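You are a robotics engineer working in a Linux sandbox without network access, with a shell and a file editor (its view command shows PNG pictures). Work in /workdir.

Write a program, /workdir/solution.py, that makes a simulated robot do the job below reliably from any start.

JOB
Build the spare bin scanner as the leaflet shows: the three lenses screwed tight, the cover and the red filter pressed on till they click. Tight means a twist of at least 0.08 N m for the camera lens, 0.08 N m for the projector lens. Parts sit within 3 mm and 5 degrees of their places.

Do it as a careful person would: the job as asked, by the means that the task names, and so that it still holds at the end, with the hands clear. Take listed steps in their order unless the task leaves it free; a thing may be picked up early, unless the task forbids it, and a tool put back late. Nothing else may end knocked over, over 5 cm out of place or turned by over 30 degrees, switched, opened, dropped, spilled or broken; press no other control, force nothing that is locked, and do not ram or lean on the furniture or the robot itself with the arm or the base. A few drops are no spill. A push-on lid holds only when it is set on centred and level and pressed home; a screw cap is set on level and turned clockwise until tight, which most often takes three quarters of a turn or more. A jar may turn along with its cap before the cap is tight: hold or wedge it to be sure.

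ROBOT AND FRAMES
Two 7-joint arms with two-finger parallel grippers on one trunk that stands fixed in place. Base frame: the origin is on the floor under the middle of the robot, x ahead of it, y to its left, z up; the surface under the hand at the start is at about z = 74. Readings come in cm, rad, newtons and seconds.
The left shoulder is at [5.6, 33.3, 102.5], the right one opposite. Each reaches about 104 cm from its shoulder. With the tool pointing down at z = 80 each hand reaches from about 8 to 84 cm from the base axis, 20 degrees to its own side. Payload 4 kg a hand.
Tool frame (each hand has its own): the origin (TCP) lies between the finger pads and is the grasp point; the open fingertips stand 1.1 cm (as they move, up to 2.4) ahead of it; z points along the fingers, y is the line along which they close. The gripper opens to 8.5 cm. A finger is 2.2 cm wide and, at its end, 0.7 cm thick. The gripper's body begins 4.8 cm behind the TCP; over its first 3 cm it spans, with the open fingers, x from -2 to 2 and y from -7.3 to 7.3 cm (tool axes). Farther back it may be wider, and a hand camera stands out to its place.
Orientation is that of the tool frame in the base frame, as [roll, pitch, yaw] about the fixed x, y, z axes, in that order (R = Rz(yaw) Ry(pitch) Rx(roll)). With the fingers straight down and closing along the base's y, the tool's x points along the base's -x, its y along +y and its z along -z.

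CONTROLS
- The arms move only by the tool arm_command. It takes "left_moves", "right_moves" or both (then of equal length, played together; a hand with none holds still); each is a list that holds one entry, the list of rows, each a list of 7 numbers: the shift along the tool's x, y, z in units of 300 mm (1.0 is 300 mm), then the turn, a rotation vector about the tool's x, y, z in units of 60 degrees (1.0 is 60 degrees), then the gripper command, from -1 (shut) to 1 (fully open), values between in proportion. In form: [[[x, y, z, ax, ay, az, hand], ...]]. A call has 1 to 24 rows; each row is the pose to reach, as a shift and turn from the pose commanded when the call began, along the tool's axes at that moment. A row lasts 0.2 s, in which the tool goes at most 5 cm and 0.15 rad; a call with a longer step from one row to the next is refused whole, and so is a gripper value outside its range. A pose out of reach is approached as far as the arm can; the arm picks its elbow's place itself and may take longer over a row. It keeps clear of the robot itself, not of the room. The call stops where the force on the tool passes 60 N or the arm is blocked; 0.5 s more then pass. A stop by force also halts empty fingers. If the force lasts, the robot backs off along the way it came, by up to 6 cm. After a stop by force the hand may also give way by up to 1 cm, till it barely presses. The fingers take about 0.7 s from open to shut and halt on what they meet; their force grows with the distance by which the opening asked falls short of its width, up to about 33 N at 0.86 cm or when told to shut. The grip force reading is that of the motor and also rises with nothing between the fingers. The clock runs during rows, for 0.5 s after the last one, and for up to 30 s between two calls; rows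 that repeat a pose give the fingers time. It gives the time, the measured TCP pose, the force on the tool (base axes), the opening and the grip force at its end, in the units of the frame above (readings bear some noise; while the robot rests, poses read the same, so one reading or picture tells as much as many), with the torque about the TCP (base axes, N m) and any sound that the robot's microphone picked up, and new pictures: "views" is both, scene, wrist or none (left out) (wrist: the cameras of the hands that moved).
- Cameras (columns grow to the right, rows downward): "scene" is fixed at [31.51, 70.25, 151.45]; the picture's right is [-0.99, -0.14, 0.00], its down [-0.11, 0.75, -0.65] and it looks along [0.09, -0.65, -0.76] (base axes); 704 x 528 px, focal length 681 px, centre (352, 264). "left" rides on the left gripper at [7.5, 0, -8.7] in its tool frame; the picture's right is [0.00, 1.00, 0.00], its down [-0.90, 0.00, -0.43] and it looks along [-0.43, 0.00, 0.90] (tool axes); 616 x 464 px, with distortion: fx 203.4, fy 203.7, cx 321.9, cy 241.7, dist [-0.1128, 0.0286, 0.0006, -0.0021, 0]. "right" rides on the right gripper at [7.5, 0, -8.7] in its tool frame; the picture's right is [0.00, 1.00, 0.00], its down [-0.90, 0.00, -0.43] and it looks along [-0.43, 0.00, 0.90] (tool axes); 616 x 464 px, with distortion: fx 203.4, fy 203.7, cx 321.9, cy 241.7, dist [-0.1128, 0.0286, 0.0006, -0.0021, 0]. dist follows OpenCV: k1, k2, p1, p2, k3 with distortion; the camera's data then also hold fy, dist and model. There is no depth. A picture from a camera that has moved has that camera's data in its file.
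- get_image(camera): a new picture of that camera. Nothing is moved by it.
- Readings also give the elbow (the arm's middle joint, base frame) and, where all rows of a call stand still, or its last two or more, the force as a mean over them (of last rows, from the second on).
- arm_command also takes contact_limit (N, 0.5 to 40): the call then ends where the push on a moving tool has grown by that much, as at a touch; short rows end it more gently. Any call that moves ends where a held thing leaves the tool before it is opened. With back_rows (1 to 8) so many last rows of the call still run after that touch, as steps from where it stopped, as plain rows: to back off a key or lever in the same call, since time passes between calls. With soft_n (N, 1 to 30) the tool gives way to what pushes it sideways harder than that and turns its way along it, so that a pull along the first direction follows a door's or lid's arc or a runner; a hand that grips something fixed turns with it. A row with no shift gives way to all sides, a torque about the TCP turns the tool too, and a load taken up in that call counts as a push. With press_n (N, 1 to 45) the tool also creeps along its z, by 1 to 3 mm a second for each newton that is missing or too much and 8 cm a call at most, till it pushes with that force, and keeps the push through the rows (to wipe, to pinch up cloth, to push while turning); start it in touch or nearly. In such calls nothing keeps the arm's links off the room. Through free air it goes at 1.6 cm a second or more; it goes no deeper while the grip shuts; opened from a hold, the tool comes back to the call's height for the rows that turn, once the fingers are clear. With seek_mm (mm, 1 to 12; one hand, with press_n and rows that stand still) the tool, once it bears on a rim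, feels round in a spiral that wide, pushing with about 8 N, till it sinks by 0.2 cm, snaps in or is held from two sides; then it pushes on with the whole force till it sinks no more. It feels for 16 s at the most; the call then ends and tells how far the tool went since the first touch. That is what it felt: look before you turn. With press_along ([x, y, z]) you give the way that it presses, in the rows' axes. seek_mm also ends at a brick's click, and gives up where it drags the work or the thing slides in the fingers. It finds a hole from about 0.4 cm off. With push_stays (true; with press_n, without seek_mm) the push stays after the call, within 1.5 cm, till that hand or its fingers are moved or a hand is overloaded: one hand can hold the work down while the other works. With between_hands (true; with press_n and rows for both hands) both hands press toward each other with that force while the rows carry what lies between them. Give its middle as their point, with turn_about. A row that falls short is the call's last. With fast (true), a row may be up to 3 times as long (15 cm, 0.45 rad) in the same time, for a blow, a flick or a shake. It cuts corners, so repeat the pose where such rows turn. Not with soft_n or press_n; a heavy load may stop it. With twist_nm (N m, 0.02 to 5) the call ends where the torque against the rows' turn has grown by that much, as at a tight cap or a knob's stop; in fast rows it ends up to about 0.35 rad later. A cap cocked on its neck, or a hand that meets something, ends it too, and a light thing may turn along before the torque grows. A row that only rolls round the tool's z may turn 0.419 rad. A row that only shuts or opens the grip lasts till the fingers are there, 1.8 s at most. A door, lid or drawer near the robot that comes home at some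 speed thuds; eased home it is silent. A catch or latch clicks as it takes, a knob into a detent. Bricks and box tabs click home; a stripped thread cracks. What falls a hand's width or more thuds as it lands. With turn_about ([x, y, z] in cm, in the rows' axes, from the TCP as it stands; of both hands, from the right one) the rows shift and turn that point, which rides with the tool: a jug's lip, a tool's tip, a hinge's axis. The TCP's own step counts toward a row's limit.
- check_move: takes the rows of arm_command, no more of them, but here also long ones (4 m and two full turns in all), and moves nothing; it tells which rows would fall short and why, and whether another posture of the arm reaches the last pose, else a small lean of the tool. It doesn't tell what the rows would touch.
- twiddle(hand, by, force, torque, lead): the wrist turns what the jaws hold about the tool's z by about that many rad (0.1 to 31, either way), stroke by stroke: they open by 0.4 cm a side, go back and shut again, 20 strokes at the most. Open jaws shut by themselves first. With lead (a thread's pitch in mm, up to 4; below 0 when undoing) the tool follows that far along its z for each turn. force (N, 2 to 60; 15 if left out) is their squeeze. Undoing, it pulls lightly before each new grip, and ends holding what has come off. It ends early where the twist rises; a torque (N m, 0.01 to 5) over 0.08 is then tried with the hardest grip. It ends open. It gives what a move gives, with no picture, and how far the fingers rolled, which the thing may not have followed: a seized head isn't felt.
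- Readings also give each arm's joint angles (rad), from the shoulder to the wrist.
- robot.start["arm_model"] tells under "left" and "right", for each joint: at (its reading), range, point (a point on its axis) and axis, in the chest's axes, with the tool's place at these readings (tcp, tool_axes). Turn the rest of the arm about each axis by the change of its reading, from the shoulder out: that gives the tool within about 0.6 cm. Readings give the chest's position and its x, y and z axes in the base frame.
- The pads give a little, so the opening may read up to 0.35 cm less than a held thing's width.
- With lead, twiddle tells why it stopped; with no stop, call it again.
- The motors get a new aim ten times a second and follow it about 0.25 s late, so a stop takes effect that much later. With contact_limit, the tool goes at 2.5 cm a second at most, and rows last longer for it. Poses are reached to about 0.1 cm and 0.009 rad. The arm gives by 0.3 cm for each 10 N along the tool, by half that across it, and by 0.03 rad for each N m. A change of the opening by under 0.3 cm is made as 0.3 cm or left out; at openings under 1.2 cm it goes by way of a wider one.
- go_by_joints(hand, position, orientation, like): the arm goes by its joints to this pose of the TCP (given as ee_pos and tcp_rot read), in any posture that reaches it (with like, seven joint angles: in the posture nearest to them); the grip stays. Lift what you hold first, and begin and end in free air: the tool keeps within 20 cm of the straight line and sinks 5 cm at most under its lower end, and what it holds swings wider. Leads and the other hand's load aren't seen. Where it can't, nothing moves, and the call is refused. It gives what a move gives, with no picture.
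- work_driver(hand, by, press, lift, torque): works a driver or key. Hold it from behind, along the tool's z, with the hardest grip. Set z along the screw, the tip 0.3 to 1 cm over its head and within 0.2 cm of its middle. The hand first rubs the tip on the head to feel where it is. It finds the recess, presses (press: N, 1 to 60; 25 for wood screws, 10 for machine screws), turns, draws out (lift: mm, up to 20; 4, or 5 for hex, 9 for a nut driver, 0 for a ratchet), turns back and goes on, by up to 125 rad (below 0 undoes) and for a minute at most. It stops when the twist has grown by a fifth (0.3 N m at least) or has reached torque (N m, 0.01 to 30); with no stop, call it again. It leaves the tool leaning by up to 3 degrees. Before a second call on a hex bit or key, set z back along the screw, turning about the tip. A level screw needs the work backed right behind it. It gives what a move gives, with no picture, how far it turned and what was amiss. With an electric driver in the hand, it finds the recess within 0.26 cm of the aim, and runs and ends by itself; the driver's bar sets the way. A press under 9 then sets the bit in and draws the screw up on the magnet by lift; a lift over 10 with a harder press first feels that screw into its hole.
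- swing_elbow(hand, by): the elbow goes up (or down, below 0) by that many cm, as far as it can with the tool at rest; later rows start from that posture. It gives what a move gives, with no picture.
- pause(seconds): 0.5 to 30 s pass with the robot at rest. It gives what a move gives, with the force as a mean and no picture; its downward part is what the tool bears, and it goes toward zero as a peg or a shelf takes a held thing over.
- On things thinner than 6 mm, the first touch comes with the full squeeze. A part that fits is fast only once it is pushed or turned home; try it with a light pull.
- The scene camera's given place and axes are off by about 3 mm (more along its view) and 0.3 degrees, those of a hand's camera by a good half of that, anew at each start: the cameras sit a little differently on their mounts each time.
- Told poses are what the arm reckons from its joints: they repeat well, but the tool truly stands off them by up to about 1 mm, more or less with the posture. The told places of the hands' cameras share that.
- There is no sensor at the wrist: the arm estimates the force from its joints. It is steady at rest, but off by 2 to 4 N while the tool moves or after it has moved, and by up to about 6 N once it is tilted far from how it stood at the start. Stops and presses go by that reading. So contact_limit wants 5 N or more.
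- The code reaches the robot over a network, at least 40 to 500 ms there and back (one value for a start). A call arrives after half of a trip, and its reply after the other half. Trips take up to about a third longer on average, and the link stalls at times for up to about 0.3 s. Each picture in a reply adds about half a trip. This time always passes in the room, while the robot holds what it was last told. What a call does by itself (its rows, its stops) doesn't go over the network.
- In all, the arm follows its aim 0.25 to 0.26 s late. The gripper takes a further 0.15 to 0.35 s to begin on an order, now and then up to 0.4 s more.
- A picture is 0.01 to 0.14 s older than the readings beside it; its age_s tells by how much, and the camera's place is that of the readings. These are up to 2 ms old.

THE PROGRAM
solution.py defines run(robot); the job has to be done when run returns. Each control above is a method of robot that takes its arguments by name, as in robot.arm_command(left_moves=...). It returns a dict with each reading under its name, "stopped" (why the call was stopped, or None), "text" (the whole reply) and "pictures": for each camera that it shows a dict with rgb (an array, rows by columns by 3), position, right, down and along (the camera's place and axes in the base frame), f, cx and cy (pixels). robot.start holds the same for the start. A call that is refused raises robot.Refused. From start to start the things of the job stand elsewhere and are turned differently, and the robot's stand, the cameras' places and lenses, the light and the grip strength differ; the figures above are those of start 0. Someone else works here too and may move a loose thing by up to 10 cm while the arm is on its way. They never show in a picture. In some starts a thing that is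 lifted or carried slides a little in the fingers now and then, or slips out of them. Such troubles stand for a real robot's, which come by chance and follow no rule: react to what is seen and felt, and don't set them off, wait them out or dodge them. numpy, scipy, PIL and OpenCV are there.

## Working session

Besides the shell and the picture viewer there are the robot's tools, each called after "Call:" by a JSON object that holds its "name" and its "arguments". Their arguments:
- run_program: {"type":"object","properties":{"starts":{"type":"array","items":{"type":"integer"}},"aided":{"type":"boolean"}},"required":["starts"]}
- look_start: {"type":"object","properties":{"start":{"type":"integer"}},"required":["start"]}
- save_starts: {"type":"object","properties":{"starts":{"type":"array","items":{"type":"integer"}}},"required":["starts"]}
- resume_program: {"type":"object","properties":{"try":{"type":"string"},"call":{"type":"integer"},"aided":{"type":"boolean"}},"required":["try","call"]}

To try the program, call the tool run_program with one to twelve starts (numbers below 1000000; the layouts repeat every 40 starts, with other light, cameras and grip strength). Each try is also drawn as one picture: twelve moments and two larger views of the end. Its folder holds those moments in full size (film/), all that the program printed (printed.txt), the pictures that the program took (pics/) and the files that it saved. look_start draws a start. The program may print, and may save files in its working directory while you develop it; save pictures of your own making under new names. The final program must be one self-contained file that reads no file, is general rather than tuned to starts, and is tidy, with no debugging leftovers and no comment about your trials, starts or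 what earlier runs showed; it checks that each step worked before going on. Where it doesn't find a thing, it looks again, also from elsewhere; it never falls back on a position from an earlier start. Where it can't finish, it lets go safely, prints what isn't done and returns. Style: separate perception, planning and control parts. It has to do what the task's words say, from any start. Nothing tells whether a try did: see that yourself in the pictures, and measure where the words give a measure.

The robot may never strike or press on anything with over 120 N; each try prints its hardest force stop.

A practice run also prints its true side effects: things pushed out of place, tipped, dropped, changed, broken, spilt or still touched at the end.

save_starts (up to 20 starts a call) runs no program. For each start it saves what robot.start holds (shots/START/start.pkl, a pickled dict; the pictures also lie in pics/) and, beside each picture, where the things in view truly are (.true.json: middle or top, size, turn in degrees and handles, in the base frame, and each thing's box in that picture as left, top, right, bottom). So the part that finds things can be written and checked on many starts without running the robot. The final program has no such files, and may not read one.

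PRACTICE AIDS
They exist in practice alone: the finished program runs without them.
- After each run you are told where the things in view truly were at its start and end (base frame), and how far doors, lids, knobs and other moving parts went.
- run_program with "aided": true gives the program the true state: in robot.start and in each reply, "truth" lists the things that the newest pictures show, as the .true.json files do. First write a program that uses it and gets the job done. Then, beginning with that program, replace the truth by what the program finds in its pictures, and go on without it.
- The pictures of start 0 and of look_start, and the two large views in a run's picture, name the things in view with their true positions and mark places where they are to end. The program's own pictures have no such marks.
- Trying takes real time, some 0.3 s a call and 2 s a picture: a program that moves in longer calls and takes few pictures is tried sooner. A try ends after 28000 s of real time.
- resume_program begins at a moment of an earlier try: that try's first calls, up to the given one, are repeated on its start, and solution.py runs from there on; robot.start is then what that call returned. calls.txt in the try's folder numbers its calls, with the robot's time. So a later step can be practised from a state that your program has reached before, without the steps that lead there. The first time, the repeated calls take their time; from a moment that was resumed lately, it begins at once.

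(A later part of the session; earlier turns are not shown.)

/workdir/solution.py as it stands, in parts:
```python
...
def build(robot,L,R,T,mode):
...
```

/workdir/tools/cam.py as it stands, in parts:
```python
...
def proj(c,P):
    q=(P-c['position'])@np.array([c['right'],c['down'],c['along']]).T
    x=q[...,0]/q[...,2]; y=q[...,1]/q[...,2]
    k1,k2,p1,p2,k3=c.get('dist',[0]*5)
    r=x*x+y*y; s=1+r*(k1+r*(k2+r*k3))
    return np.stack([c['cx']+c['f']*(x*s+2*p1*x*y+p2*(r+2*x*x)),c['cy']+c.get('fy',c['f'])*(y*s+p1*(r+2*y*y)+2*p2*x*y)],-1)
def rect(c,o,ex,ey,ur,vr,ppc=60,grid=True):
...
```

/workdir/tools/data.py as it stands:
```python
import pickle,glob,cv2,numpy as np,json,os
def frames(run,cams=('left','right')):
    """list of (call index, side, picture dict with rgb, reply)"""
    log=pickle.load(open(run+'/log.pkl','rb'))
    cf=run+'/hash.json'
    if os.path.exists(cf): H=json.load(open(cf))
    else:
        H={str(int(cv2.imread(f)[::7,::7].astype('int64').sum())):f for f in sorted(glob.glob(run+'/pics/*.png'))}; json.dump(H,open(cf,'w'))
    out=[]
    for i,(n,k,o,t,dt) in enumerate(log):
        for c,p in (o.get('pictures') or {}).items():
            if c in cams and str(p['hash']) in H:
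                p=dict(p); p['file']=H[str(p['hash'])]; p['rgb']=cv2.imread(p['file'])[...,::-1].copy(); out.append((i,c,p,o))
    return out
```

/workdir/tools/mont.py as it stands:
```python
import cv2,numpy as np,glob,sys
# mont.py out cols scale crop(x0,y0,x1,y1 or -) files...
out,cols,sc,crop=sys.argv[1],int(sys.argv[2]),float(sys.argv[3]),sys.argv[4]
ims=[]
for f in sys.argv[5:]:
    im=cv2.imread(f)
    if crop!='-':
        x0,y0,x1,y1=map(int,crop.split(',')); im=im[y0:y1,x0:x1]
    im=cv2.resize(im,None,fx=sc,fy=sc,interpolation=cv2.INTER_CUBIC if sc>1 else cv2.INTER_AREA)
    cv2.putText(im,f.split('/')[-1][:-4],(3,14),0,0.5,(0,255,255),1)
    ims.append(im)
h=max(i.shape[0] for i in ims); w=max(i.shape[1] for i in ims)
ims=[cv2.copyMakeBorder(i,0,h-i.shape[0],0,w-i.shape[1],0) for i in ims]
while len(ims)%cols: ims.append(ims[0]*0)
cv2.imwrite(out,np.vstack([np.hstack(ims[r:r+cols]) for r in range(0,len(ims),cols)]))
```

View /workdir/tmp/a.png

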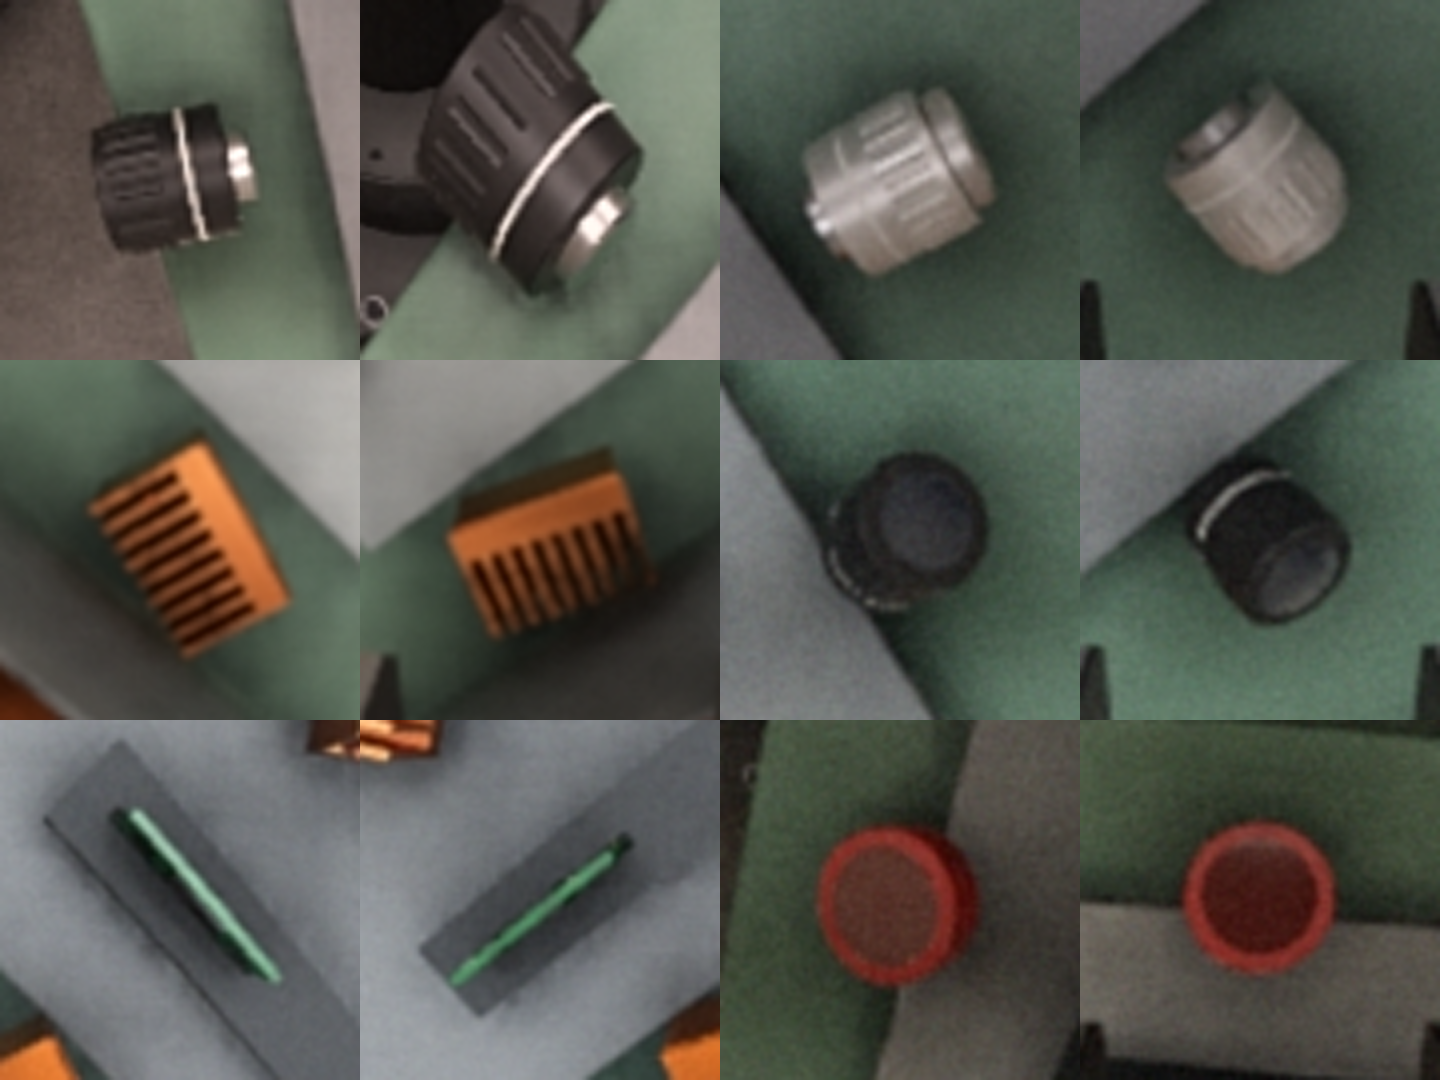

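```bash
cd /workdir; python3 - <<'E'
import sys;sys.path.insert(0,'tools')
from cam import *; from data import *
def best(s,nm,f,k=0,tgt=None):
    F=frames(f'runs/008_start{s}'); c=[]
    for i,sd,p,r in F:
        for t in r['truth']:
            if t['name']==nm and t['tilt']==f:
                P=np.array(t['centre']); u=proj(p,P); d=P-p['position']
                if 60<u[0]<560 and 30<u[1]<290: c.append((np.linalg.norm(d)+np.hypot(*d[:2])*2,i,p,t))
    c.sort(key=lambda a:a[0]); return c[k][2:]
o=[]
for s,nm,f,dz in((1,'camera lens',90,0),(14,'projector lens',90,0),(11,'heat sink',90,1.2),(0,'camera module',90,1.45),(11,'camera module',0,1.9),(11,'projector module',0,1.9),(11,'projector lens',0,2.0),(11,'lens filter',0,.7)):
    p,t=best(s,nm,f); P=np.array(t['centre'])+[0,0,dz]; a=np.radians(t['yaw']); ex=np.array([np.cos(a),np.sin(a),0]); ey=np.array([np.sin(a),-np.cos(a),0])
    print(nm,t['centre'],t['yaw'],((p['position']-P)@np.array([ex,ey,[0,0,1]]).T).round(1))
    o.append(rect(p,P,ex,ey,(-3,3),(-3,3),60))
cv2.imwrite('tmp/a.png',np.vstack([np.hstack(o[k:k+4]) for k in(0,4)]))
E
```

```text
camera lens [31.0, -21.9, 75.5] -94.0 [-5.5 -1.2 17.7]
projector lens [66.1, -22.9, 75.7] 89.0 [ 4.8  2.6 17.5]
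heat sink [58.3, 36.3, 75.2] -107.0 [ 2.7 -4.7 16.8]
camera module [51.0, 36.2, 75.4] 76.0 [-2.8  4.8 16.4]
camera module [60.4, 28.4, 76.8] 93.0 [ 3.8  1.8 14.5]
projector module [30.2, 22.0, 76.8] 25.0 [ 3.2 -0.7 14.5]
projector lens [60.3, -10.7, 76.9] -16.0 [ 0.1 -5.6 14.2]
lens filter [56.8, 0.1, 75.6] -3.0 [-2.2 -0.1 19.4]
```

View /workdir/tmp/a.png

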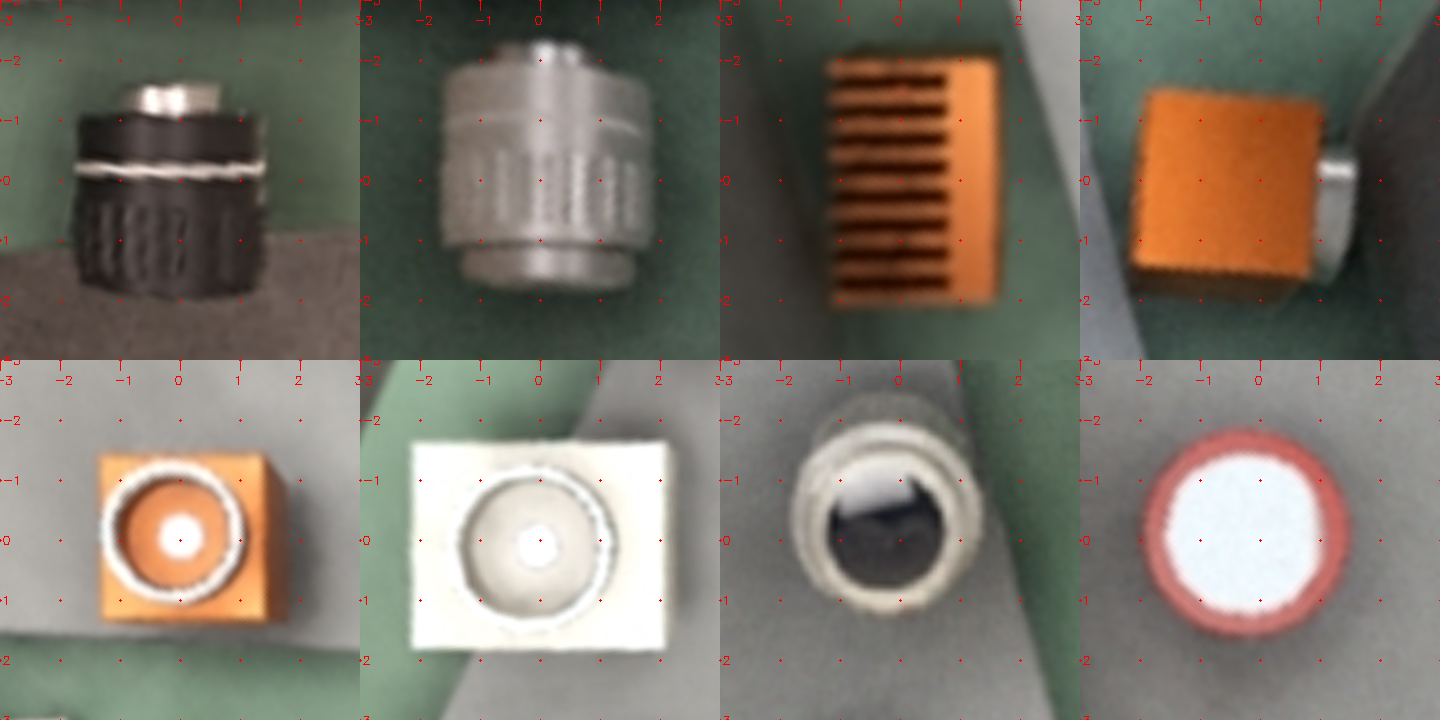

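```bash
cd /workdir
cat > src/10_geometry.py <<'E'
"""Builds the spare bin scanner as its leaflet shows.

Parts of this file: geometry, shapes, perception, planning, control, the job.
Lengths are in cm, angles in rad; a pose is a 4 x 4 matrix in the base frame.
"""
import itertools
from dataclasses import dataclass, field

import cv2
import numpy as np
from scipy.spatial.transform import Rotation

cv2.setNumThreads(1)

# ======================================================================
# Geometry
# ======================================================================

UP = np.array([0.0, 0.0, 1.0])
DEG = np.pi / 180


def pose(at=(0, 0, 0), turn=(0, 0, 0)):
    """Pose from a place and a rotation vector; both may be stacks."""
    at, turn = np.broadcast_arrays(np.asarray(at, float), np.asarray(turn, float))
    out = np.zeros(at.shape[:-1] + (4, 4))
    out[..., :3, :3] = Rotation.from_rotvec(turn.reshape(-1, 3).copy()).as_matrix().reshape(at.shape + (3,))
    out[..., :3, 3] = at
    out[..., 3, 3] = 1
    return out


def flat_pose(x, y, z, yaw):
    return pose((x, y, z), (0, 0, yaw))


def inverse(T):
    return np.linalg.inv(T)


def apply(T, points):
    return np.asarray(points, float) @ np.swapaxes(T[..., :3, :3], -1, -2) + (
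        T[..., None, :3, 3] if T.ndim > 2 else T[:3, 3])


def shifted(T, by):
    out = T.copy()
    out[..., :3, 3] += by
    return out


def turned(T, turn, about=None):
    """T turned by a rotation vector (base axes) about a point, by default its own origin."""
    about = T[..., :3, 3] if about is None else np.asarray(about, float)
    return pose(about, turn) @ pose(-about) @ T


def rotation_vector(R):
    return Rotation.from_matrix(R).as_rotvec()


def turn_between(A, B):
    """Rotation vector (base axes) that takes the axes of A to those of B."""
    return rotation_vector(B[..., :3, :3] @ np.swapaxes(A[..., :3, :3], -1, -2))


def yaw_of(T):
    return np.arctan2(T[..., 1, 0], T[..., 0, 0])


def tilt_of(T):
    return np.arccos(np.clip(T[..., 2, 2], -1, 1))


def length(v):
    return np.sqrt(np.sum(np.square(v), axis=-1))


def unit(v):
    return v / (length(v)[..., None] + 1e-9)


def distance(A, B):
    return length(A[..., :3, 3] - B[..., :3, 3])


def wrap(angle, period=2 * np.pi):
    return (angle + period / 2) % period - period / 2


def ramp(x, zero, one):
    return np.clip((x - zero) / (one - zero), 0, 1)


def turn_onto(a, b):
    """Shortest rotation vector that takes the direction a to b."""
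    axis = np.cross(a, b)
    if length(axis) < 1e-6:
        axis = np.cross(a, (0.3, 0.5, 0.8))
    return unit(axis) * np.arccos(np.clip(a @ b, -1, 1))


def levelled(T):
    return turned(T, turn_onto(T[:3, 2], UP))


def lattice(lo, hi, step):
    """Points that fill a box, its faces included."""
    ticks = [np.linspace(a, b, int(np.ceil((b - a) / step - 1e-6)) + 1) for a, b in zip(lo, hi)]
    return np.stack(np.meshgrid(*ticks, indexing='ij'), -1).reshape(-1, len(ticks))


def box_clearance(points, lo, hi):
    """Distance of points from a box; below zero inside it."""
    out = np.maximum(np.asarray(lo) - points, points - np.asarray(hi))
    return length(np.maximum(out, 0)) + np.minimum(out.max(-1), 0)


E
cat > src/20_shapes.py <<'E'
# ======================================================================
# Shapes: what the things look like, each in its own frame (z up from its foot)
# ======================================================================

class Shape:
    """Solids (boxes, upright drums) with the edges and coloured patches that a camera sees."""

    def __init__(self, name, step, symmetry=1, colour=None):
        self.name, self.step, self.colour = name, step, colour
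        self.symmetry = symmetry                # like places round its z; 0 for a round thing
        self.boxes, self.drums = [], []
        self.edges = np.zeros((0, 8))           # point, direction, length, weight
        self.flanks = np.zeros((0, 3))          # radius, height, length: outlines of the drums
        self.patches = np.zeros((0, 4))         # point, +1 if it has the thing's colour or -1

    def line(self, a, b, weight=1.0):
        a, b = np.array(a, float), np.array(b, float)
        n = max(1, round(length(b - a) / self.step))
        rows = [[*(a + (b - a) * (i + 0.5) / n), *unit(b - a), length(b - a) / n, weight] for i in range(n)]
        self.edges = np.vstack([self.edges, rows])
        return self

    def rectangle(self, x, y, half_x, half_y, z, weight=1.0):
        corners = [(x + i * half_x, y + j * half_y, z) for i, j in ((-1, -1), (1, -1), (1, 1), (-1, 1))]
        for a, b in zip(corners, corners[1:] + corners[:1]):
            self.line(a, b, weight)
        return self

    def circle(self, radius, z, x=0.0, weight=1.0):
        n = 4 * max(3, round(np.pi * radius / self.step / 2))
        rows = [[x + radius * np.cos(a), radius * np.sin(a), z, -np.sin(a), np.cos(a), 0, 2 * np.pi * radius / n, weight]
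                for a in 2 * np.pi * (np.arange(n) + 0.5) / n]
        self.edges = np.vstack([self.edges, rows])
        return self

    def solid(self, lo, hi):
        self.boxes.append((np.array(lo, float), np.array(hi, float)))
        return self

    def block(self, half_x, half_y, z0, z1, foot=1.0):
        self.solid((-half_x, -half_y, z0), (half_x, half_y, z1)).rectangle(0, 0, half_x, half_y, z1)
        if foot:
            self.rectangle(0, 0, half_x, half_y, z0, foot)
            for x, y in itertools.product((-half_x, half_x), (-half_y, half_y)):
                self.line((x, y, z0), (x, y, z1))
        return self

    def drum(self, radius, z0, z1, foot=1.0):
        self.drums.append((radius, z0, z1))
        n = max(1, round((z1 - z0) / self.step * 1.5))
        self.flanks = np.vstack([self.flanks, [[radius, z0 + (z1 - z0) * (i + 0.5) / n, (z1 - z0) / n] for i in range(n)]])
        return self.circle(radius, z1).circle(radius, z0, weight=foot)

    def paint(self, points, sign=1):
        points = np.array(points, float)
        self.patches = np.vstack([self.patches, np.c_[points, np.full(len(points), sign)]])
        return self

    def hulls(self):
        """The corners of each solid."""
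        round_ = [[(r * np.cos(a), r * np.sin(a), z) for a in np.arange(16) * np.pi / 8 for z in (z0, z1)]
                  for r, z0, z1 in self.drums]
        return [np.array(list(itertools.product(*zip(lo, hi)))) for lo, hi in self.boxes] + [np.array(h) for h in round_]

    @cached_property
    def corners(self):
        return np.vstack(self.hulls())

    @cached_property
    def size(self):
        return np.ptp(self.corners, axis=0)

    @cached_property
    def middle(self):
        return self.corners.min(0) + self.size / 2

    def clearance(self, points):
        """Distance of points (own frame) from the solids."""
        each = [box_clearance(points, lo, hi) for lo, hi in self.boxes]
        if self.drums:
            section = np.stack([length(points[..., :2]), points[..., 2]], -1)
            each += [box_clearance(section, (-r, z0), (r, z1)) for r, z0, z1 in self.drums]
        return np.min(each, axis=0)

    def hides(self, points, eye, skin=0.04):
        """Which points (own frame) the solids hide from an eye."""
        ray = eye - points
        ray = np.where(np.abs(ray) < 1e-6, 1e-6, ray)
        hidden = np.zeros(ray.shape[:-1], bool)
        for lo, hi in self.boxes:
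            a, b = (lo + skin - points) / ray, (hi - skin - points) / ray
            near, far = np.minimum(a, b), np.maximum(a, b)
            enter = np.maximum(np.maximum(near[..., 0], near[..., 1]), near[..., 2])
            leave = np.minimum(np.minimum(far[..., 0], far[..., 1]), far[..., 2])
            hidden |= leave > np.maximum(enter, 0)
        x, y, z = points[..., 0], points[..., 1], points[..., 2]
        run = ray[..., 0] ** 2 + ray[..., 1] ** 2
        closest = -(x * ray[..., 0] + y * ray[..., 1]) / run
        for radius, z0, z1 in self.drums:
            reach = np.sqrt(np.maximum(closest ** 2 - (x * x + y * y - (radius - skin) ** 2) / run, 0))
            a, b = (z0 + skin - z) / ray[..., 2], (z1 - skin - z) / ray[..., 2]
            enter = np.maximum(closest - reach, np.minimum(a, b))
            hidden |= np.minimum(closest + reach, np.maximum(a, b)) > np.maximum(enter, 0)
        return hidden

    def outline(self, eyes):
        """Edge points, directions, lengths and weights as seen from each of a stack of eyes."""
        rows = np.broadcast_to(self.edges, (len(eyes),) + self.edges.shape)
        if self.drums:
            radius, z, size = np.tile(self.flanks, (2, 1)).T
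            side = np.repeat((1, -1), len(self.flanks))
            away = length(eyes[:, :2])[:, None]
            angle = np.arctan2(eyes[:, 1], eyes[:, 0])[:, None] + side * np.arccos(np.minimum(radius / (away + 1e-6), 1))
            flanks = np.broadcast_arrays(radius * np.cos(angle), radius * np.sin(angle), z, 0, 0, 1, size, away > radius)
            rows = np.concatenate([rows, np.stack(flanks, -1)], axis=1)
        rows = rows.astype(np.float32)
        return rows[..., :3], rows[..., 3:6], rows[..., 6], rows[..., 7] * ~self.hides(rows[..., :3], eyes[:, None])


def face_points(half_x, half_y, z0, z1, inset=0.4):
    """A few points on each face of a block."""
    xs, ys, zs = (-half_x + inset, half_x - inset), (-half_y + inset, half_y - inset), (z0 + inset, z1 - inset)
    return [p for axes in (((-half_x, half_x), ys, zs), (xs, (-half_y, half_y), zs), (xs, ys, (z0, z1)))
            for p in itertools.product(*axes)]


def ring_points(radius, *heights):
    return [(radius * np.cos(a), radius * np.sin(a), z) for a in np.arange(10) * np.pi / 5 for z in heights]


def module_shape(name, half_x, half_y, ring, symmetry, colour):
    shape = Shape(name, 0.7, symmetry, colour).block(half_x, half_y, 0, 3.0).drum(ring, 3.0, 3.7, foot=0.5)
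    return shape.circle(ring - 0.24, 3.7).paint(face_points(half_x, half_y, 0, 3.0, 0.35))


def heat_sink_shape():
    shape = Shape('heat sink', 0.8, 2, 'orange').block(1.2, 2.0, 0, 2.8)
    for y in (np.arange(8) - 3.5) * 0.475:
        for side in (-0.135, 0.135):
            shape.line((-1.2, y + side, 2.8), (1.2, y + side, 2.8), 0.25)
            for x in (-1.2, 1.2):
                shape.line((x, y + side, 1.0), (x, y + side, 2.8), 0.25)
    return shape.paint([p for p in face_points(1.2, 2.0, 0, 2.8) if p[2] < 1 or abs(p[1]) == 2.0])


def card_shape(colour):
    shape = Shape(colour + ' card', 0.5, 2, colour).block(0.09, 2.0, 0, 3.0)
    return shape.paint(itertools.product((-0.09, 0.09), (-1.7, -0.6, 0.6, 1.7), (0.4, 2.75)))


def chassis_shape():
    shape = Shape('chassis', 0.8).block(15.0, 4.0, 0, 0.6, foot=0)
    shape.solid((-13.8, -2.8, 0), (13.8, 2.8, 1.6)).solid((-13.5, -2.5, 0), (13.5, 2.5, 2.2))
    for x, half_x, half_y in ((-11, 1.55, 1.55), (11, 1.55, 1.55), (-2.5, 2.3, 1.9), (2.9, 1.3, 2.1)):
        shape.rectangle(x, 0, half_x, half_y, 2.2)
    for x in (-7.2, 6.7):
        shape.rectangle(x, 0, 0.2, 2.1, 2.2).rectangle(x, -3.4, 0.8, 0.4, 0.62)
    return shape


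def cover_shape():
    shape = Shape('cover', 0.7).block(13.8, 2.8, 0, 3.0, foot=0.3)
    return shape.circle(1.3, 3.0, -11).circle(1.3, 3.0, 11).circle(1.45, 3.0, -2.5)


CAMERA_MODULE = module_shape('camera module', 1.45, 1.45, 1.2, 4, 'orange').paint(ring_points(1.08, 3.7), -1)
PROJECTOR_MODULE = module_shape('projector module', 2.2, 1.8, 1.32, 2, 'pale')
HEAT_SINK = heat_sink_shape()
GREEN_CARD, BLUE_CARD = card_shape('green'), card_shape('blue')
CAMERA_LENS = (Shape('camera lens', 0.6, 0, 'black').drum(0.8, 0, 0.45, foot=0.6).drum(1.47, 0.45, 3.3)
               .circle(1.05, 3.3, weight=0.7).circle(1.49, 1.2, weight=0.7).circle(1.49, 1.4, weight=0.7)
               .paint(ring_points(1.47, 2.0, 2.9) + ring_points(1.25, 3.3)).paint(ring_points(0.8, 0.15), -1))
PROJECTOR_LENS = (Shape('projector lens', 0.6, 0, 'silver').drum(0.9, 0, 0.45, foot=0.6).drum(1.68, 0.45, 3.3)
                  .drum(1.4, 3.3, 3.9, foot=0.5).circle(0.98, 3.9)
                  .paint(ring_points(1.68, 1.0, 2.8) + ring_points(1.2, 3.9)))
FILTER = (Shape('filter', 0.6, 0, 'red').drum(1.73, 0, 1.3).circle(1.34, 1.3)
          .paint(ring_points(1.73, 0.6) + ring_points(1.55, 0, 1.3)))
CHASSIS, COVER = chassis_shape(), cover_shape()


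# The gripper, in its tool frame.

FULL_OPENING = 8.5


def fingertip(opening):
    """How far the fingertips stand ahead of the TCP."""
    swing = 0.656 - (FULL_OPENING - opening) / 11.42
    return 1.1 + 5.3 * (np.sqrt(1 - swing ** 2) - 0.755)


def finger_boxes(opening):
    half, tip = opening / 2, fingertip(opening)
    one = [((-1.1, half, tip - 3.8), (1.1, half + 0.75, tip)),
           ((-1.35, half + 0.7, tip - 3.8), (1.35, half + 1.45, tip - 1.7)),
           ((-1.95, half + 0.2, tip - 5.8), (1.95, half + 2.2, tip - 3.7)),
           ((-1.95, half + 1.0, tip - 6.5), (1.95, half + 3.1, tip - 4.6)),
           ((-1.95, 0.6, -9.0), (1.95, max(half + 3.1, 6.2), tip - 6.4))]
    return one + [((lo[0], -hi[1], lo[2]), (hi[0], -lo[1], hi[2])) for lo, hi in one]


HAND_BOXES = [((-3.2, -4.3, -14.0), (3.2, 4.3, -6.2)),          # body
              ((-4.7, -4.7, -34.0), (4.7, 4.7, -12.5)),         # wrist
              ((3.0, -2.5, -13.5), (10.5, 2.5, -7.6)),          # camera
              ((4.0, -5.0, -22.0), (9.0, 5.0, -13.5))]          # housing behind it


E
sed -i 's/^from dataclasses import dataclass, field/from dataclasses import dataclass, field\nfrom functools import cached_property/' src/10_geometry.py
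cat > src/30_views.py <<'E'
# ======================================================================
# Perception: pictures
# ======================================================================

def sample(image, uv):
    """Bilinear values of an image at pixel places; zero outside it."""
    flat = uv.reshape(-1, 2).astype(np.float32)
    padded = np.concatenate([flat, np.zeros((-len(flat) % 512, 2), np.float32)]).reshape(-1, 512, 2)
    values = cv2.remap(image, padded, None, cv2.INTER_LINEAR).reshape((-1,) + image.shape[2:])
    return values[:len(flat)].reshape(uv.shape[:-1] + image.shape[2:])


class View:
    """A hand camera's picture, with the place of the camera and of the tool that carries it."""

    def __init__(self, picture, tool, opening, mount):
        self.rgb, self.tool, self.opening = picture['rgb'], tool, opening
        self.focal = np.array([picture['f'], picture.get('fy', picture['f'])], np.float32)
        self.centre = np.array([picture['cx'], picture['cy']], np.float32)
        self.lens = [float(k) for k in picture.get('dist', np.zeros(5))]
        self.told = pose(picture['position'])
        self.told[:3, :3] = Rotation.from_matrix(np.array([picture[k] for k in ('right', 'down', 'along')]).T).as_matrix()
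        self.mount = mount                      # correction of the told camera pose, shared by a hand's views
        self.white = np.array([130.0, 130.0, 136.0], np.float32)
        self.clear = self._clear_of_fingers()

    @property
    def camera(self):
        return self.told @ self.mount

    @property
    def eye(self):
        return self.camera[:3, 3]

    def pixels(self, local):
        """Pixel places of points given in the camera's axes; far outside for what it cannot see."""
        depth = np.maximum(local[..., 2], 1e-3)
        x, y = np.clip(local[..., 0] / depth, -3, 3), np.clip(local[..., 1] / depth, -3, 3)
        k1, k2, p1, p2, k3 = self.lens
        r = x * x + y * y
        radial = np.where(r < 5, 1 + r * (k1 + r * (k2 + r * k3)), 9)
        bent = np.stack([x * radial + 2 * p1 * x * y + p2 * (r + 2 * x * x),
                         y * radial + 2 * p2 * x * y + p1 * (r + 2 * y * y)], -1)
        return bent * self.focal + self.centre

    def project(self, points):
        return self.pixels(apply(inverse(self.camera), points).astype(np.float32))

    def sees(self, points):
        return sample(self.clear, self.project(np.asarray(points, float))) > 200

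    def blank(self, mask, hulls, margin):
        """Clears the outlines of convex solids (base frame) in a mask."""
        for corners in hulls:
            pairs = np.array(list(itertools.combinations(range(len(corners)), 2)) if len(corners) == 8 else [(0, 0)])
            between = [corners[pairs[:, 0]] * s + corners[pairs[:, 1]] * (1 - s) for s in (0.25, 0.5, 0.75)]
            outline = cv2.convexHull(np.round(self.project(np.vstack([corners] + between))).astype(np.int32))
            cv2.fillConvexPoly(mask, outline, 0)
            cv2.polylines(mask, [outline], True, 0, 2 * margin + 1)
        return mask

    def _clear_of_fingers(self):
        mask = np.zeros(self.rgb.shape[:2], np.uint8)
        mask[4:-4, 4:-4] = 255
        boxes = finger_boxes(self.opening) + [((-3.2, -4.3, -8.0), (3.2, 4.3, -6.2))]
        return self.blank(mask, [apply(self.tool, list(itertools.product(*zip(*box)))) for box in boxes], 2)

    def without(self, things):
        """A copy of this view that ignores where the given (shape, pose) things stand."""
        other = copy.copy(self)
        other.clear = self.blank(self.clear.copy(), [apply(T, h) for shape, T in things for h in shape.hulls()], 2)
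        return other

    def slopes(self):
        """Colour gradient tensor (xx, xy, yy), in units of the picture's grain."""
        if id(self.rgb) not in SLOPES:
            smooth = cv2.GaussianBlur(np.sqrt(self.rgb.astype(np.float32) + 20), (0, 0), 0.6)
            gx, gy = cv2.Scharr(smooth, -1, 1, 0), cv2.Scharr(smooth, -1, 0, 1)
            ones = np.ones((1, 3), np.float32)
            tensor = cv2.merge([cv2.transform(a * b, ones) for a, b in ((gx, gx), (gx, gy), (gy, gy))])
            grain = np.median(tensor[::4, ::4, 0] + tensor[::4, ::4, 2])
            SLOPES[id(self.rgb)] = (self.rgb, tensor / np.float32(grain + 4.0))
            if len(SLOPES) > 6:
                del SLOPES[next(iter(SLOPES))]
        return SLOPES[id(self.rgb)][1]

    def colours(self, uv):
        """Colours at pixel places, with the kit board's grey as (1, 1, 1)."""
        return (sample(cv2.blur(self.rgb, (2, 2)), uv + 0.5) + np.float32(4)) / (self.white + 4)


SLOPES = {}


def likeness(colours, name):
    """How much colours (relative to the board's grey) look like the named one, from 0 to 1."""
    r, g, b = colours[..., 0], colours[..., 1], colours[..., 2]
    light = (r + g + b) / 3
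    warm, greenish = (r - b) / (r + b + 0.1), (g - (r + b) / 2) / (light + 0.05)
    yellowish = (g - b) / np.maximum(r - b, 0.05)
    plain = ramp(np.abs(warm), 0.26, 0.17) * ramp(np.abs(greenish), 0.15, 0.08)
    return {
        'table': lambda: ramp(greenish, 0.08, 0.16),
        'orange': lambda: ramp(warm, 0.15, 0.3) * ramp(yellowish, 0.08, 0.2) * ramp(r / g, 1.05, 1.2),
        'red': lambda: ramp(warm, 0.12, 0.25) * ramp(yellowish, 0.24, 0.14),
        'green': lambda: ramp(greenish, 0.38, 0.52),
        'blue': lambda: ramp(warm, -0.15, -0.3),
        'black': lambda: ramp(light, 0.62, 0.42) * ramp(np.abs(warm), 0.3, 0.2) * ramp(greenish, 0.22, 0.12),
        'white': lambda: ramp(light, 1.1, 1.3) * plain,
        'pale': lambda: (0.6 * ramp(light, 0.45, 0.7) + 0.4 * ramp(light, 1.05, 1.25)) * plain,
        'silver': lambda: ramp(light, 0.35, 0.55) * plain,
        'grey': lambda: ramp(light, 0.55, 0.7) * ramp(light, 1.35, 1.2) * plain,
    }[name]()


# ======================================================================
# Perception: fitting a shape to the edges in pictures
# ======================================================================

def edge_strength(view, uv, normal):
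    """How strongly the picture changes across a line through uv with this normal (0 to 1), and the raw slope."""
    xx, xy, yy = np.moveaxis(sample(view.slopes(), uv), -1, 0)
    nx, ny = normal[..., 0], normal[..., 1]
    across = xx * nx * nx + 2 * xy * nx * ny + yy * ny * ny
    slope = np.sqrt(np.maximum(across - 3 * (xx + yy - across), 0))
    return slope / (slope + 2.5), slope


class Traces:
    """The edge points of a shape at a stack of poses, as one view shows them."""

    def __init__(self, shape, poses, view):
        to_camera = (inverse(view.camera) @ poses).astype(np.float32)
        points, along, size, weight = shape.outline(inverse(to_camera)[:, :3, 3])
        local = apply(to_camera, points).astype(np.float32)
        along = along @ np.swapaxes(to_camera[:, :3, :3], 1, 2)
        across = np.cross(unit(local), along)
        facing = length(across)
        across /= facing[..., None] + 1e-6
        self.view, self.local, self.uv = view, local, view.pixels(local)
        tangent = unit(view.pixels(local + 0.05 * along) - self.uv)
        self.normal = np.stack([-tangent[..., 1], tangent[..., 0]], -1)
        self.gain = np.sum((view.pixels(local + 0.05 * across) - self.uv) * self.normal, -1) / 0.05
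        self.pull = across * self.gain[..., None]           # pixels along the normal for each cm, camera axes
        self.weight = weight * facing * size * (sample(view.clear, self.uv) > 200)

    def match(self, reach):
        """Pixel offsets to the likeliest edge within reach (pixels), and the trust in each."""
        offsets, trust = np.zeros((2,) + self.weight.shape, np.float32)
        live = self.weight > 0
        if not live.any():
            return offsets, trust
        step = max(0.7, reach / 5)
        ticks = np.arange(-np.ceil(reach / step) - 1, np.ceil(reach / step) + 2, dtype=np.float32) * step
        normal = self.normal[live][:, None]
        strength, slope = edge_strength(self.view, self.uv[live][:, None] + ticks[:, None] * normal, normal)
        peaks = (slope[:, 1:-1] >= slope[:, :-2]) & (slope[:, 1:-1] > slope[:, 2:])
        merit = peaks * strength[:, 1:-1] ** 2 * np.exp(-0.5 * (ticks[1:-1] / (0.7 * reach)) ** 2)
        rows, best = np.arange(len(merit)), merit.argmax(1)
        before, top, after = slope[rows, best], slope[rows, best + 1], slope[rows, best + 2]
        offsets[live] = ticks[best + 1] + step * np.clip(0.5 * (after - before) / (2 * top - before - after + 1e-6), -1, 1)
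        trust[live] = merit[rows, best]
        return offsets, trust * self.weight / (1 + (offsets / (0.5 * reach)) ** 2)

    def support(self):
        return edge_strength(self.view, self.uv, self.normal)[0]


ANYHOW = (3.0, 3.0, 3.0, 1.0, 1.0, 1.0)             # leeway of a fit: cm along, rad about x, y, z
STANDING = (3.0, 3.0, 0.001, 1e-4, 1e-4, 1.0)


def refine(shape, poses, views, reaches, leeway=ANYHOW, axes=np.eye(3)):
    """Moves a stack of poses so that the shape's edges fall on the pictures' edges.

    The leeway, along and about the given axes, tells how far the poses are expected to be off.
    """
    spread = np.kron(np.eye(2), axes)
    stiffness = spread @ np.diag(0.1 / np.square(leeway)) @ spread.T
    moved = np.zeros((len(poses), 6))
    for reach in reaches:
        middle = apply(poses, [shape.middle])[:, 0]
        normal = np.tile(stiffness + np.diag([0.5] * 3 + [2.0] * 3), (len(poses), 1, 1))
        pull = -moved @ stiffness
        for view in views:
            traces = Traces(shape, poses, view)
            offsets, trust = traces.match(reach)
            lever = traces.local - apply(inverse(view.camera), middle)[:, None].astype(np.float32)
            to_base = view.camera[:3, :3].T.astype(np.float32)
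            rows = np.concatenate([traces.pull @ to_base, np.cross(lever, traces.pull) @ to_base], -1)
            weighted = np.swapaxes(rows * trust[..., None], 1, 2)
            normal += weighted @ rows
            pull += (weighted @ offsets[..., None])[..., 0]
        step = np.linalg.solve(normal, pull[..., None])[..., 0]
        poses = shifted(turned(poses, step[:, 3:], middle), step[:, :3])
        moved += step
    return poses


def judge(shape, poses, views):
    """For a stack of poses: a score to rank them by, and the share of the shape that the pictures bear out."""
    score, found, sought = np.zeros((3, len(poses)))
    for view in views:
        traces = Traces(shape, poses, view)
        backed, drawn = np.sum(traces.weight * traces.support(), 1), traces.weight.sum(1)
        score += backed - 0.42 * drawn
        found += backed
        sought += drawn
        if shape.colour:
            points, sign = shape.patches[:, :3], shape.patches[:, 3]
            uv = view.project(apply(poses, points))
            eyes = apply(inverse(poses), [view.eye])
            seen = ~shape.hides(points, eyes) & (sample(view.clear, uv) > 200)
            wrong = np.sum(seen * (0.5 - sign * (likeness(view.colours(uv), shape.colour) - 0.5)), 1)
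            misfit = wrong / np.maximum(seen.sum(1), 3)
            score -= 0.4 * misfit * drawn
            found -= 0.5 * misfit * backed
    return score / max(len(views), 1), found / np.maximum(sought, 5.0)


E
sed -i 's/^import itertools/import copy\nimport itertools/' src/10_geometry.py
cat > tools/lib.py <<'E'
import glob,sys,pickle,time,os
os.environ['OPENBLAS_NUM_THREADS']='1'
sys.path.insert(0,'/workdir/tools')
exec(compile(''.join(open(f).read() for f in sorted(glob.glob('/workdir/src/*.py'))),'/workdir/tmp/all.py','exec'))
open('/workdir/tmp/all.py','w').write(''.join(open(f).read() for f in sorted(glob.glob('/workdir/src/*.py'))))
from data import frames
np.set_printoptions(precision=3,suppress=True,linewidth=160)
def toolpose(o,s):
    T=pose(o[s+'_ee_pos']); T[:3,:3]=Rotation.from_euler('xyz',o[s+'_tcp_rot']).as_matrix(); return T
def loadviews(run):
    M={'left':np.eye(4),'right':np.eye(4)}; out=[]
    for i,s,p,o in frames(run):
        v=View(p,toolpose(o,s),o[s+'_finger_gap'],M[s]); v.side=s; v.i=i; v.o=o; v.file=p['file']; out.append(v)
    return out,M
def truth(views,first=True):
    T={}
    for v in views:
        for t in v.o.get('truth',[]):
            if 'yaw' in t: T.setdefault(t['name'],{}).setdefault(tuple(t['centre']),t)
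    return {k:list(v.values()) for k,v in T.items()}
def tpose(t): return flat_pose(*t['centre'][:2],t['foot_top_z'][0],t['yaw']*DEG)
def draw(view,things,sc=3,box=None,half=None,mask=False):
    im=view.rgb[...,::-1].copy()
    if mask: im[view.clear==0]=im[view.clear==0]//2+np.uint8([90,0,90])
    if half:
        c=view.project(apply(things[0][1],things[0][0].middle)).astype(int); c=np.clip(c,half,np.array([616,464])-half); box=(c[0]-half,c[1]-half,c[0]+half,c[1]+half)
    box=box or (0,0,616,464)
    im=cv2.resize(im[box[1]:box[3],box[0]:box[2]],None,fx=sc,fy=sc,interpolation=cv2.INTER_CUBIC)
    for sh,T in things:
        t=Traces(sh,T[None],view)
        for uv,w,s in zip(t.uv[0],t.weight[0],t.support()[0]):
            if w>0: cv2.circle(im,tuple(int(x) for x in np.round((uv-box[:2]+0.5)*sc-0.5)),1,(0,255,0) if s>0.42 else (255,0,255),-1)
    return im
def sheet(ims,cols,f='tmp/a.png'):
    ims=list(ims)
    while len(ims)%cols: ims.append(ims[0]*0)
    cv2.imwrite(f,np.vstack([np.hstack(ims[r:r+cols]) for r in range(0,len(ims),cols)]))
E
python3 - <<'E'
exec(open('tools/lib.py').read())
V,M=loadviews('runs/008_start30')
print([(v.i,v.side[0],round(v.opening,1)) for v in V])
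sheet([draw(V[k],[],1,(60,200,580,464),mask=True) for k in (0,2,3,16)]+[draw(V[k],[],1,(60,200,580,464)) for k in (15,20)],2)
E
```

```text
Traceback (most recent call last):
  File "<stdin>", line 1, in <module>
  File "<string>", line 4, in <module>
  File "/workdir/tmp/all.py", line 289, in <module>
  File "/workdir/tmp/all.py", line 268, in card_shape
  File "/workdir/tmp/all.py", line 175, in paint
TypeError: float() argument must be a string or a real number, not 'itertools.product'
```

View /workdir/tmp/a.png

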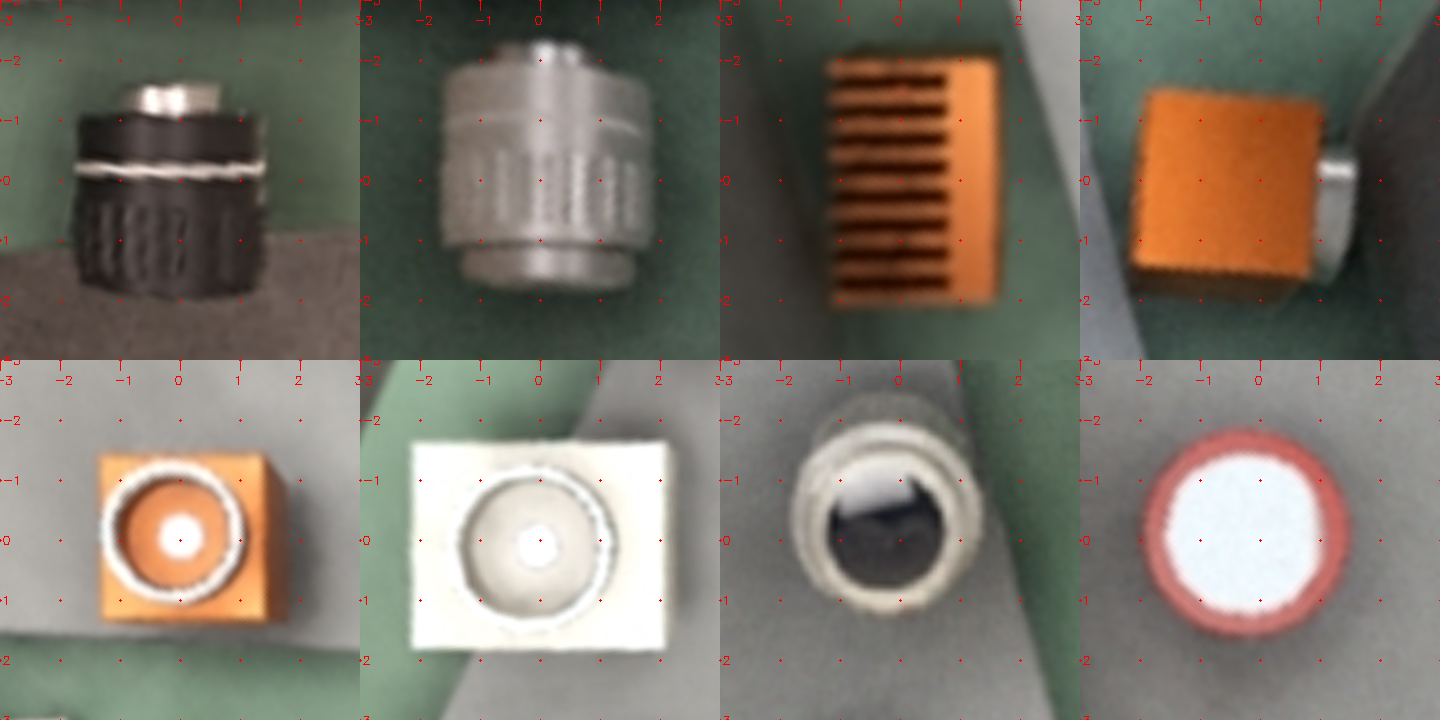

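```bash
cd /workdir; sed -i 's/        points = np.array(points, float)\n        self.patches/X/; s/^        points = np.array(points, float)$/        points = np.array(list(points), float)/' src/20_shapes.py; python3 - <<'E'
exec(open('tools/lib.py').read())
V,M=loadviews('runs/008_start30')
print([(v.i,v.side[0],round(v.opening,1)) for v in V])
sheet([draw(V[k],[],1,(60,200,580,464),mask=True) for k in (0,2,3,16)]+[draw(V[k],[],1,(60,200,580,464)) for k in (16,20)],2)
E
```

```text
Traceback (most recent call last):
  File "<stdin>", line 2, in <module>
  File "<string>", line 13, in loadviews
  File "<string>", line 9, in toolpose
KeyError: 'left_ee_pos'
```

```bash
cd /workdir; sed -i 's/    for i,(n,k,o,t,dt) in enumerate(log):/    last={}\n    for i,(n,k,o,t,dt) in enumerate(log):\n        o=last={**last,**o,"pictures":o.get("pictures")}/' tools/data.py; python3 - <<'E'
exec(open('tools/lib.py').read())
V,M=loadviews('runs/008_start30')
print([(v.i,v.side[0],round(v.opening,1)) for v in V])
sheet([draw(V[k],[],1,(60,200,580,464),mask=True) for k in (0,2,3,15)]+[draw(V[k],[],1,(60,200,580,464)) for k in (15,20)],2)
E
```

```text
[(0, 'r', 8.5), (0, 'l', 8.5), (3, 'l', 4.9), (6, 'l', 2.9), (11, 'l', 2.9), (14, 'l', 4.1), (15, 'l', 4.9), (18, 'l', 2.9), (23, 'l', 2.9), (26, 'l', 4.1), (27, 'l', 5.6), (30, 'l', 3.6), (35, 'l', 3.6), (38, 'l', 4.8), (39, 'l', 7.6), (42, 'l', 5.6), (47, 'l', 5.6), (53, 'l', 6.8), (55, 'r', 5.0), (58, 'r', 3.0), (63, 'r', 3.0), (66, 'r', 3.0), (69, 'r', 4.2), (71, 'r', 5.0), (74, 'r', 3.0), (79, 'r', 3.0), (82, 'r', 3.0), (85, 'r', 4.2), (87, 'r', 5.4), (90, 'r', 3.4), (95, 'r', 3.4), (98, 'r', 3.4), (101, 'r', 4.6), (103, 'r', 5.6), (106, 'r', 3.6), (112, 'r', 3.6), (117, 'r', 4.7)]
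```

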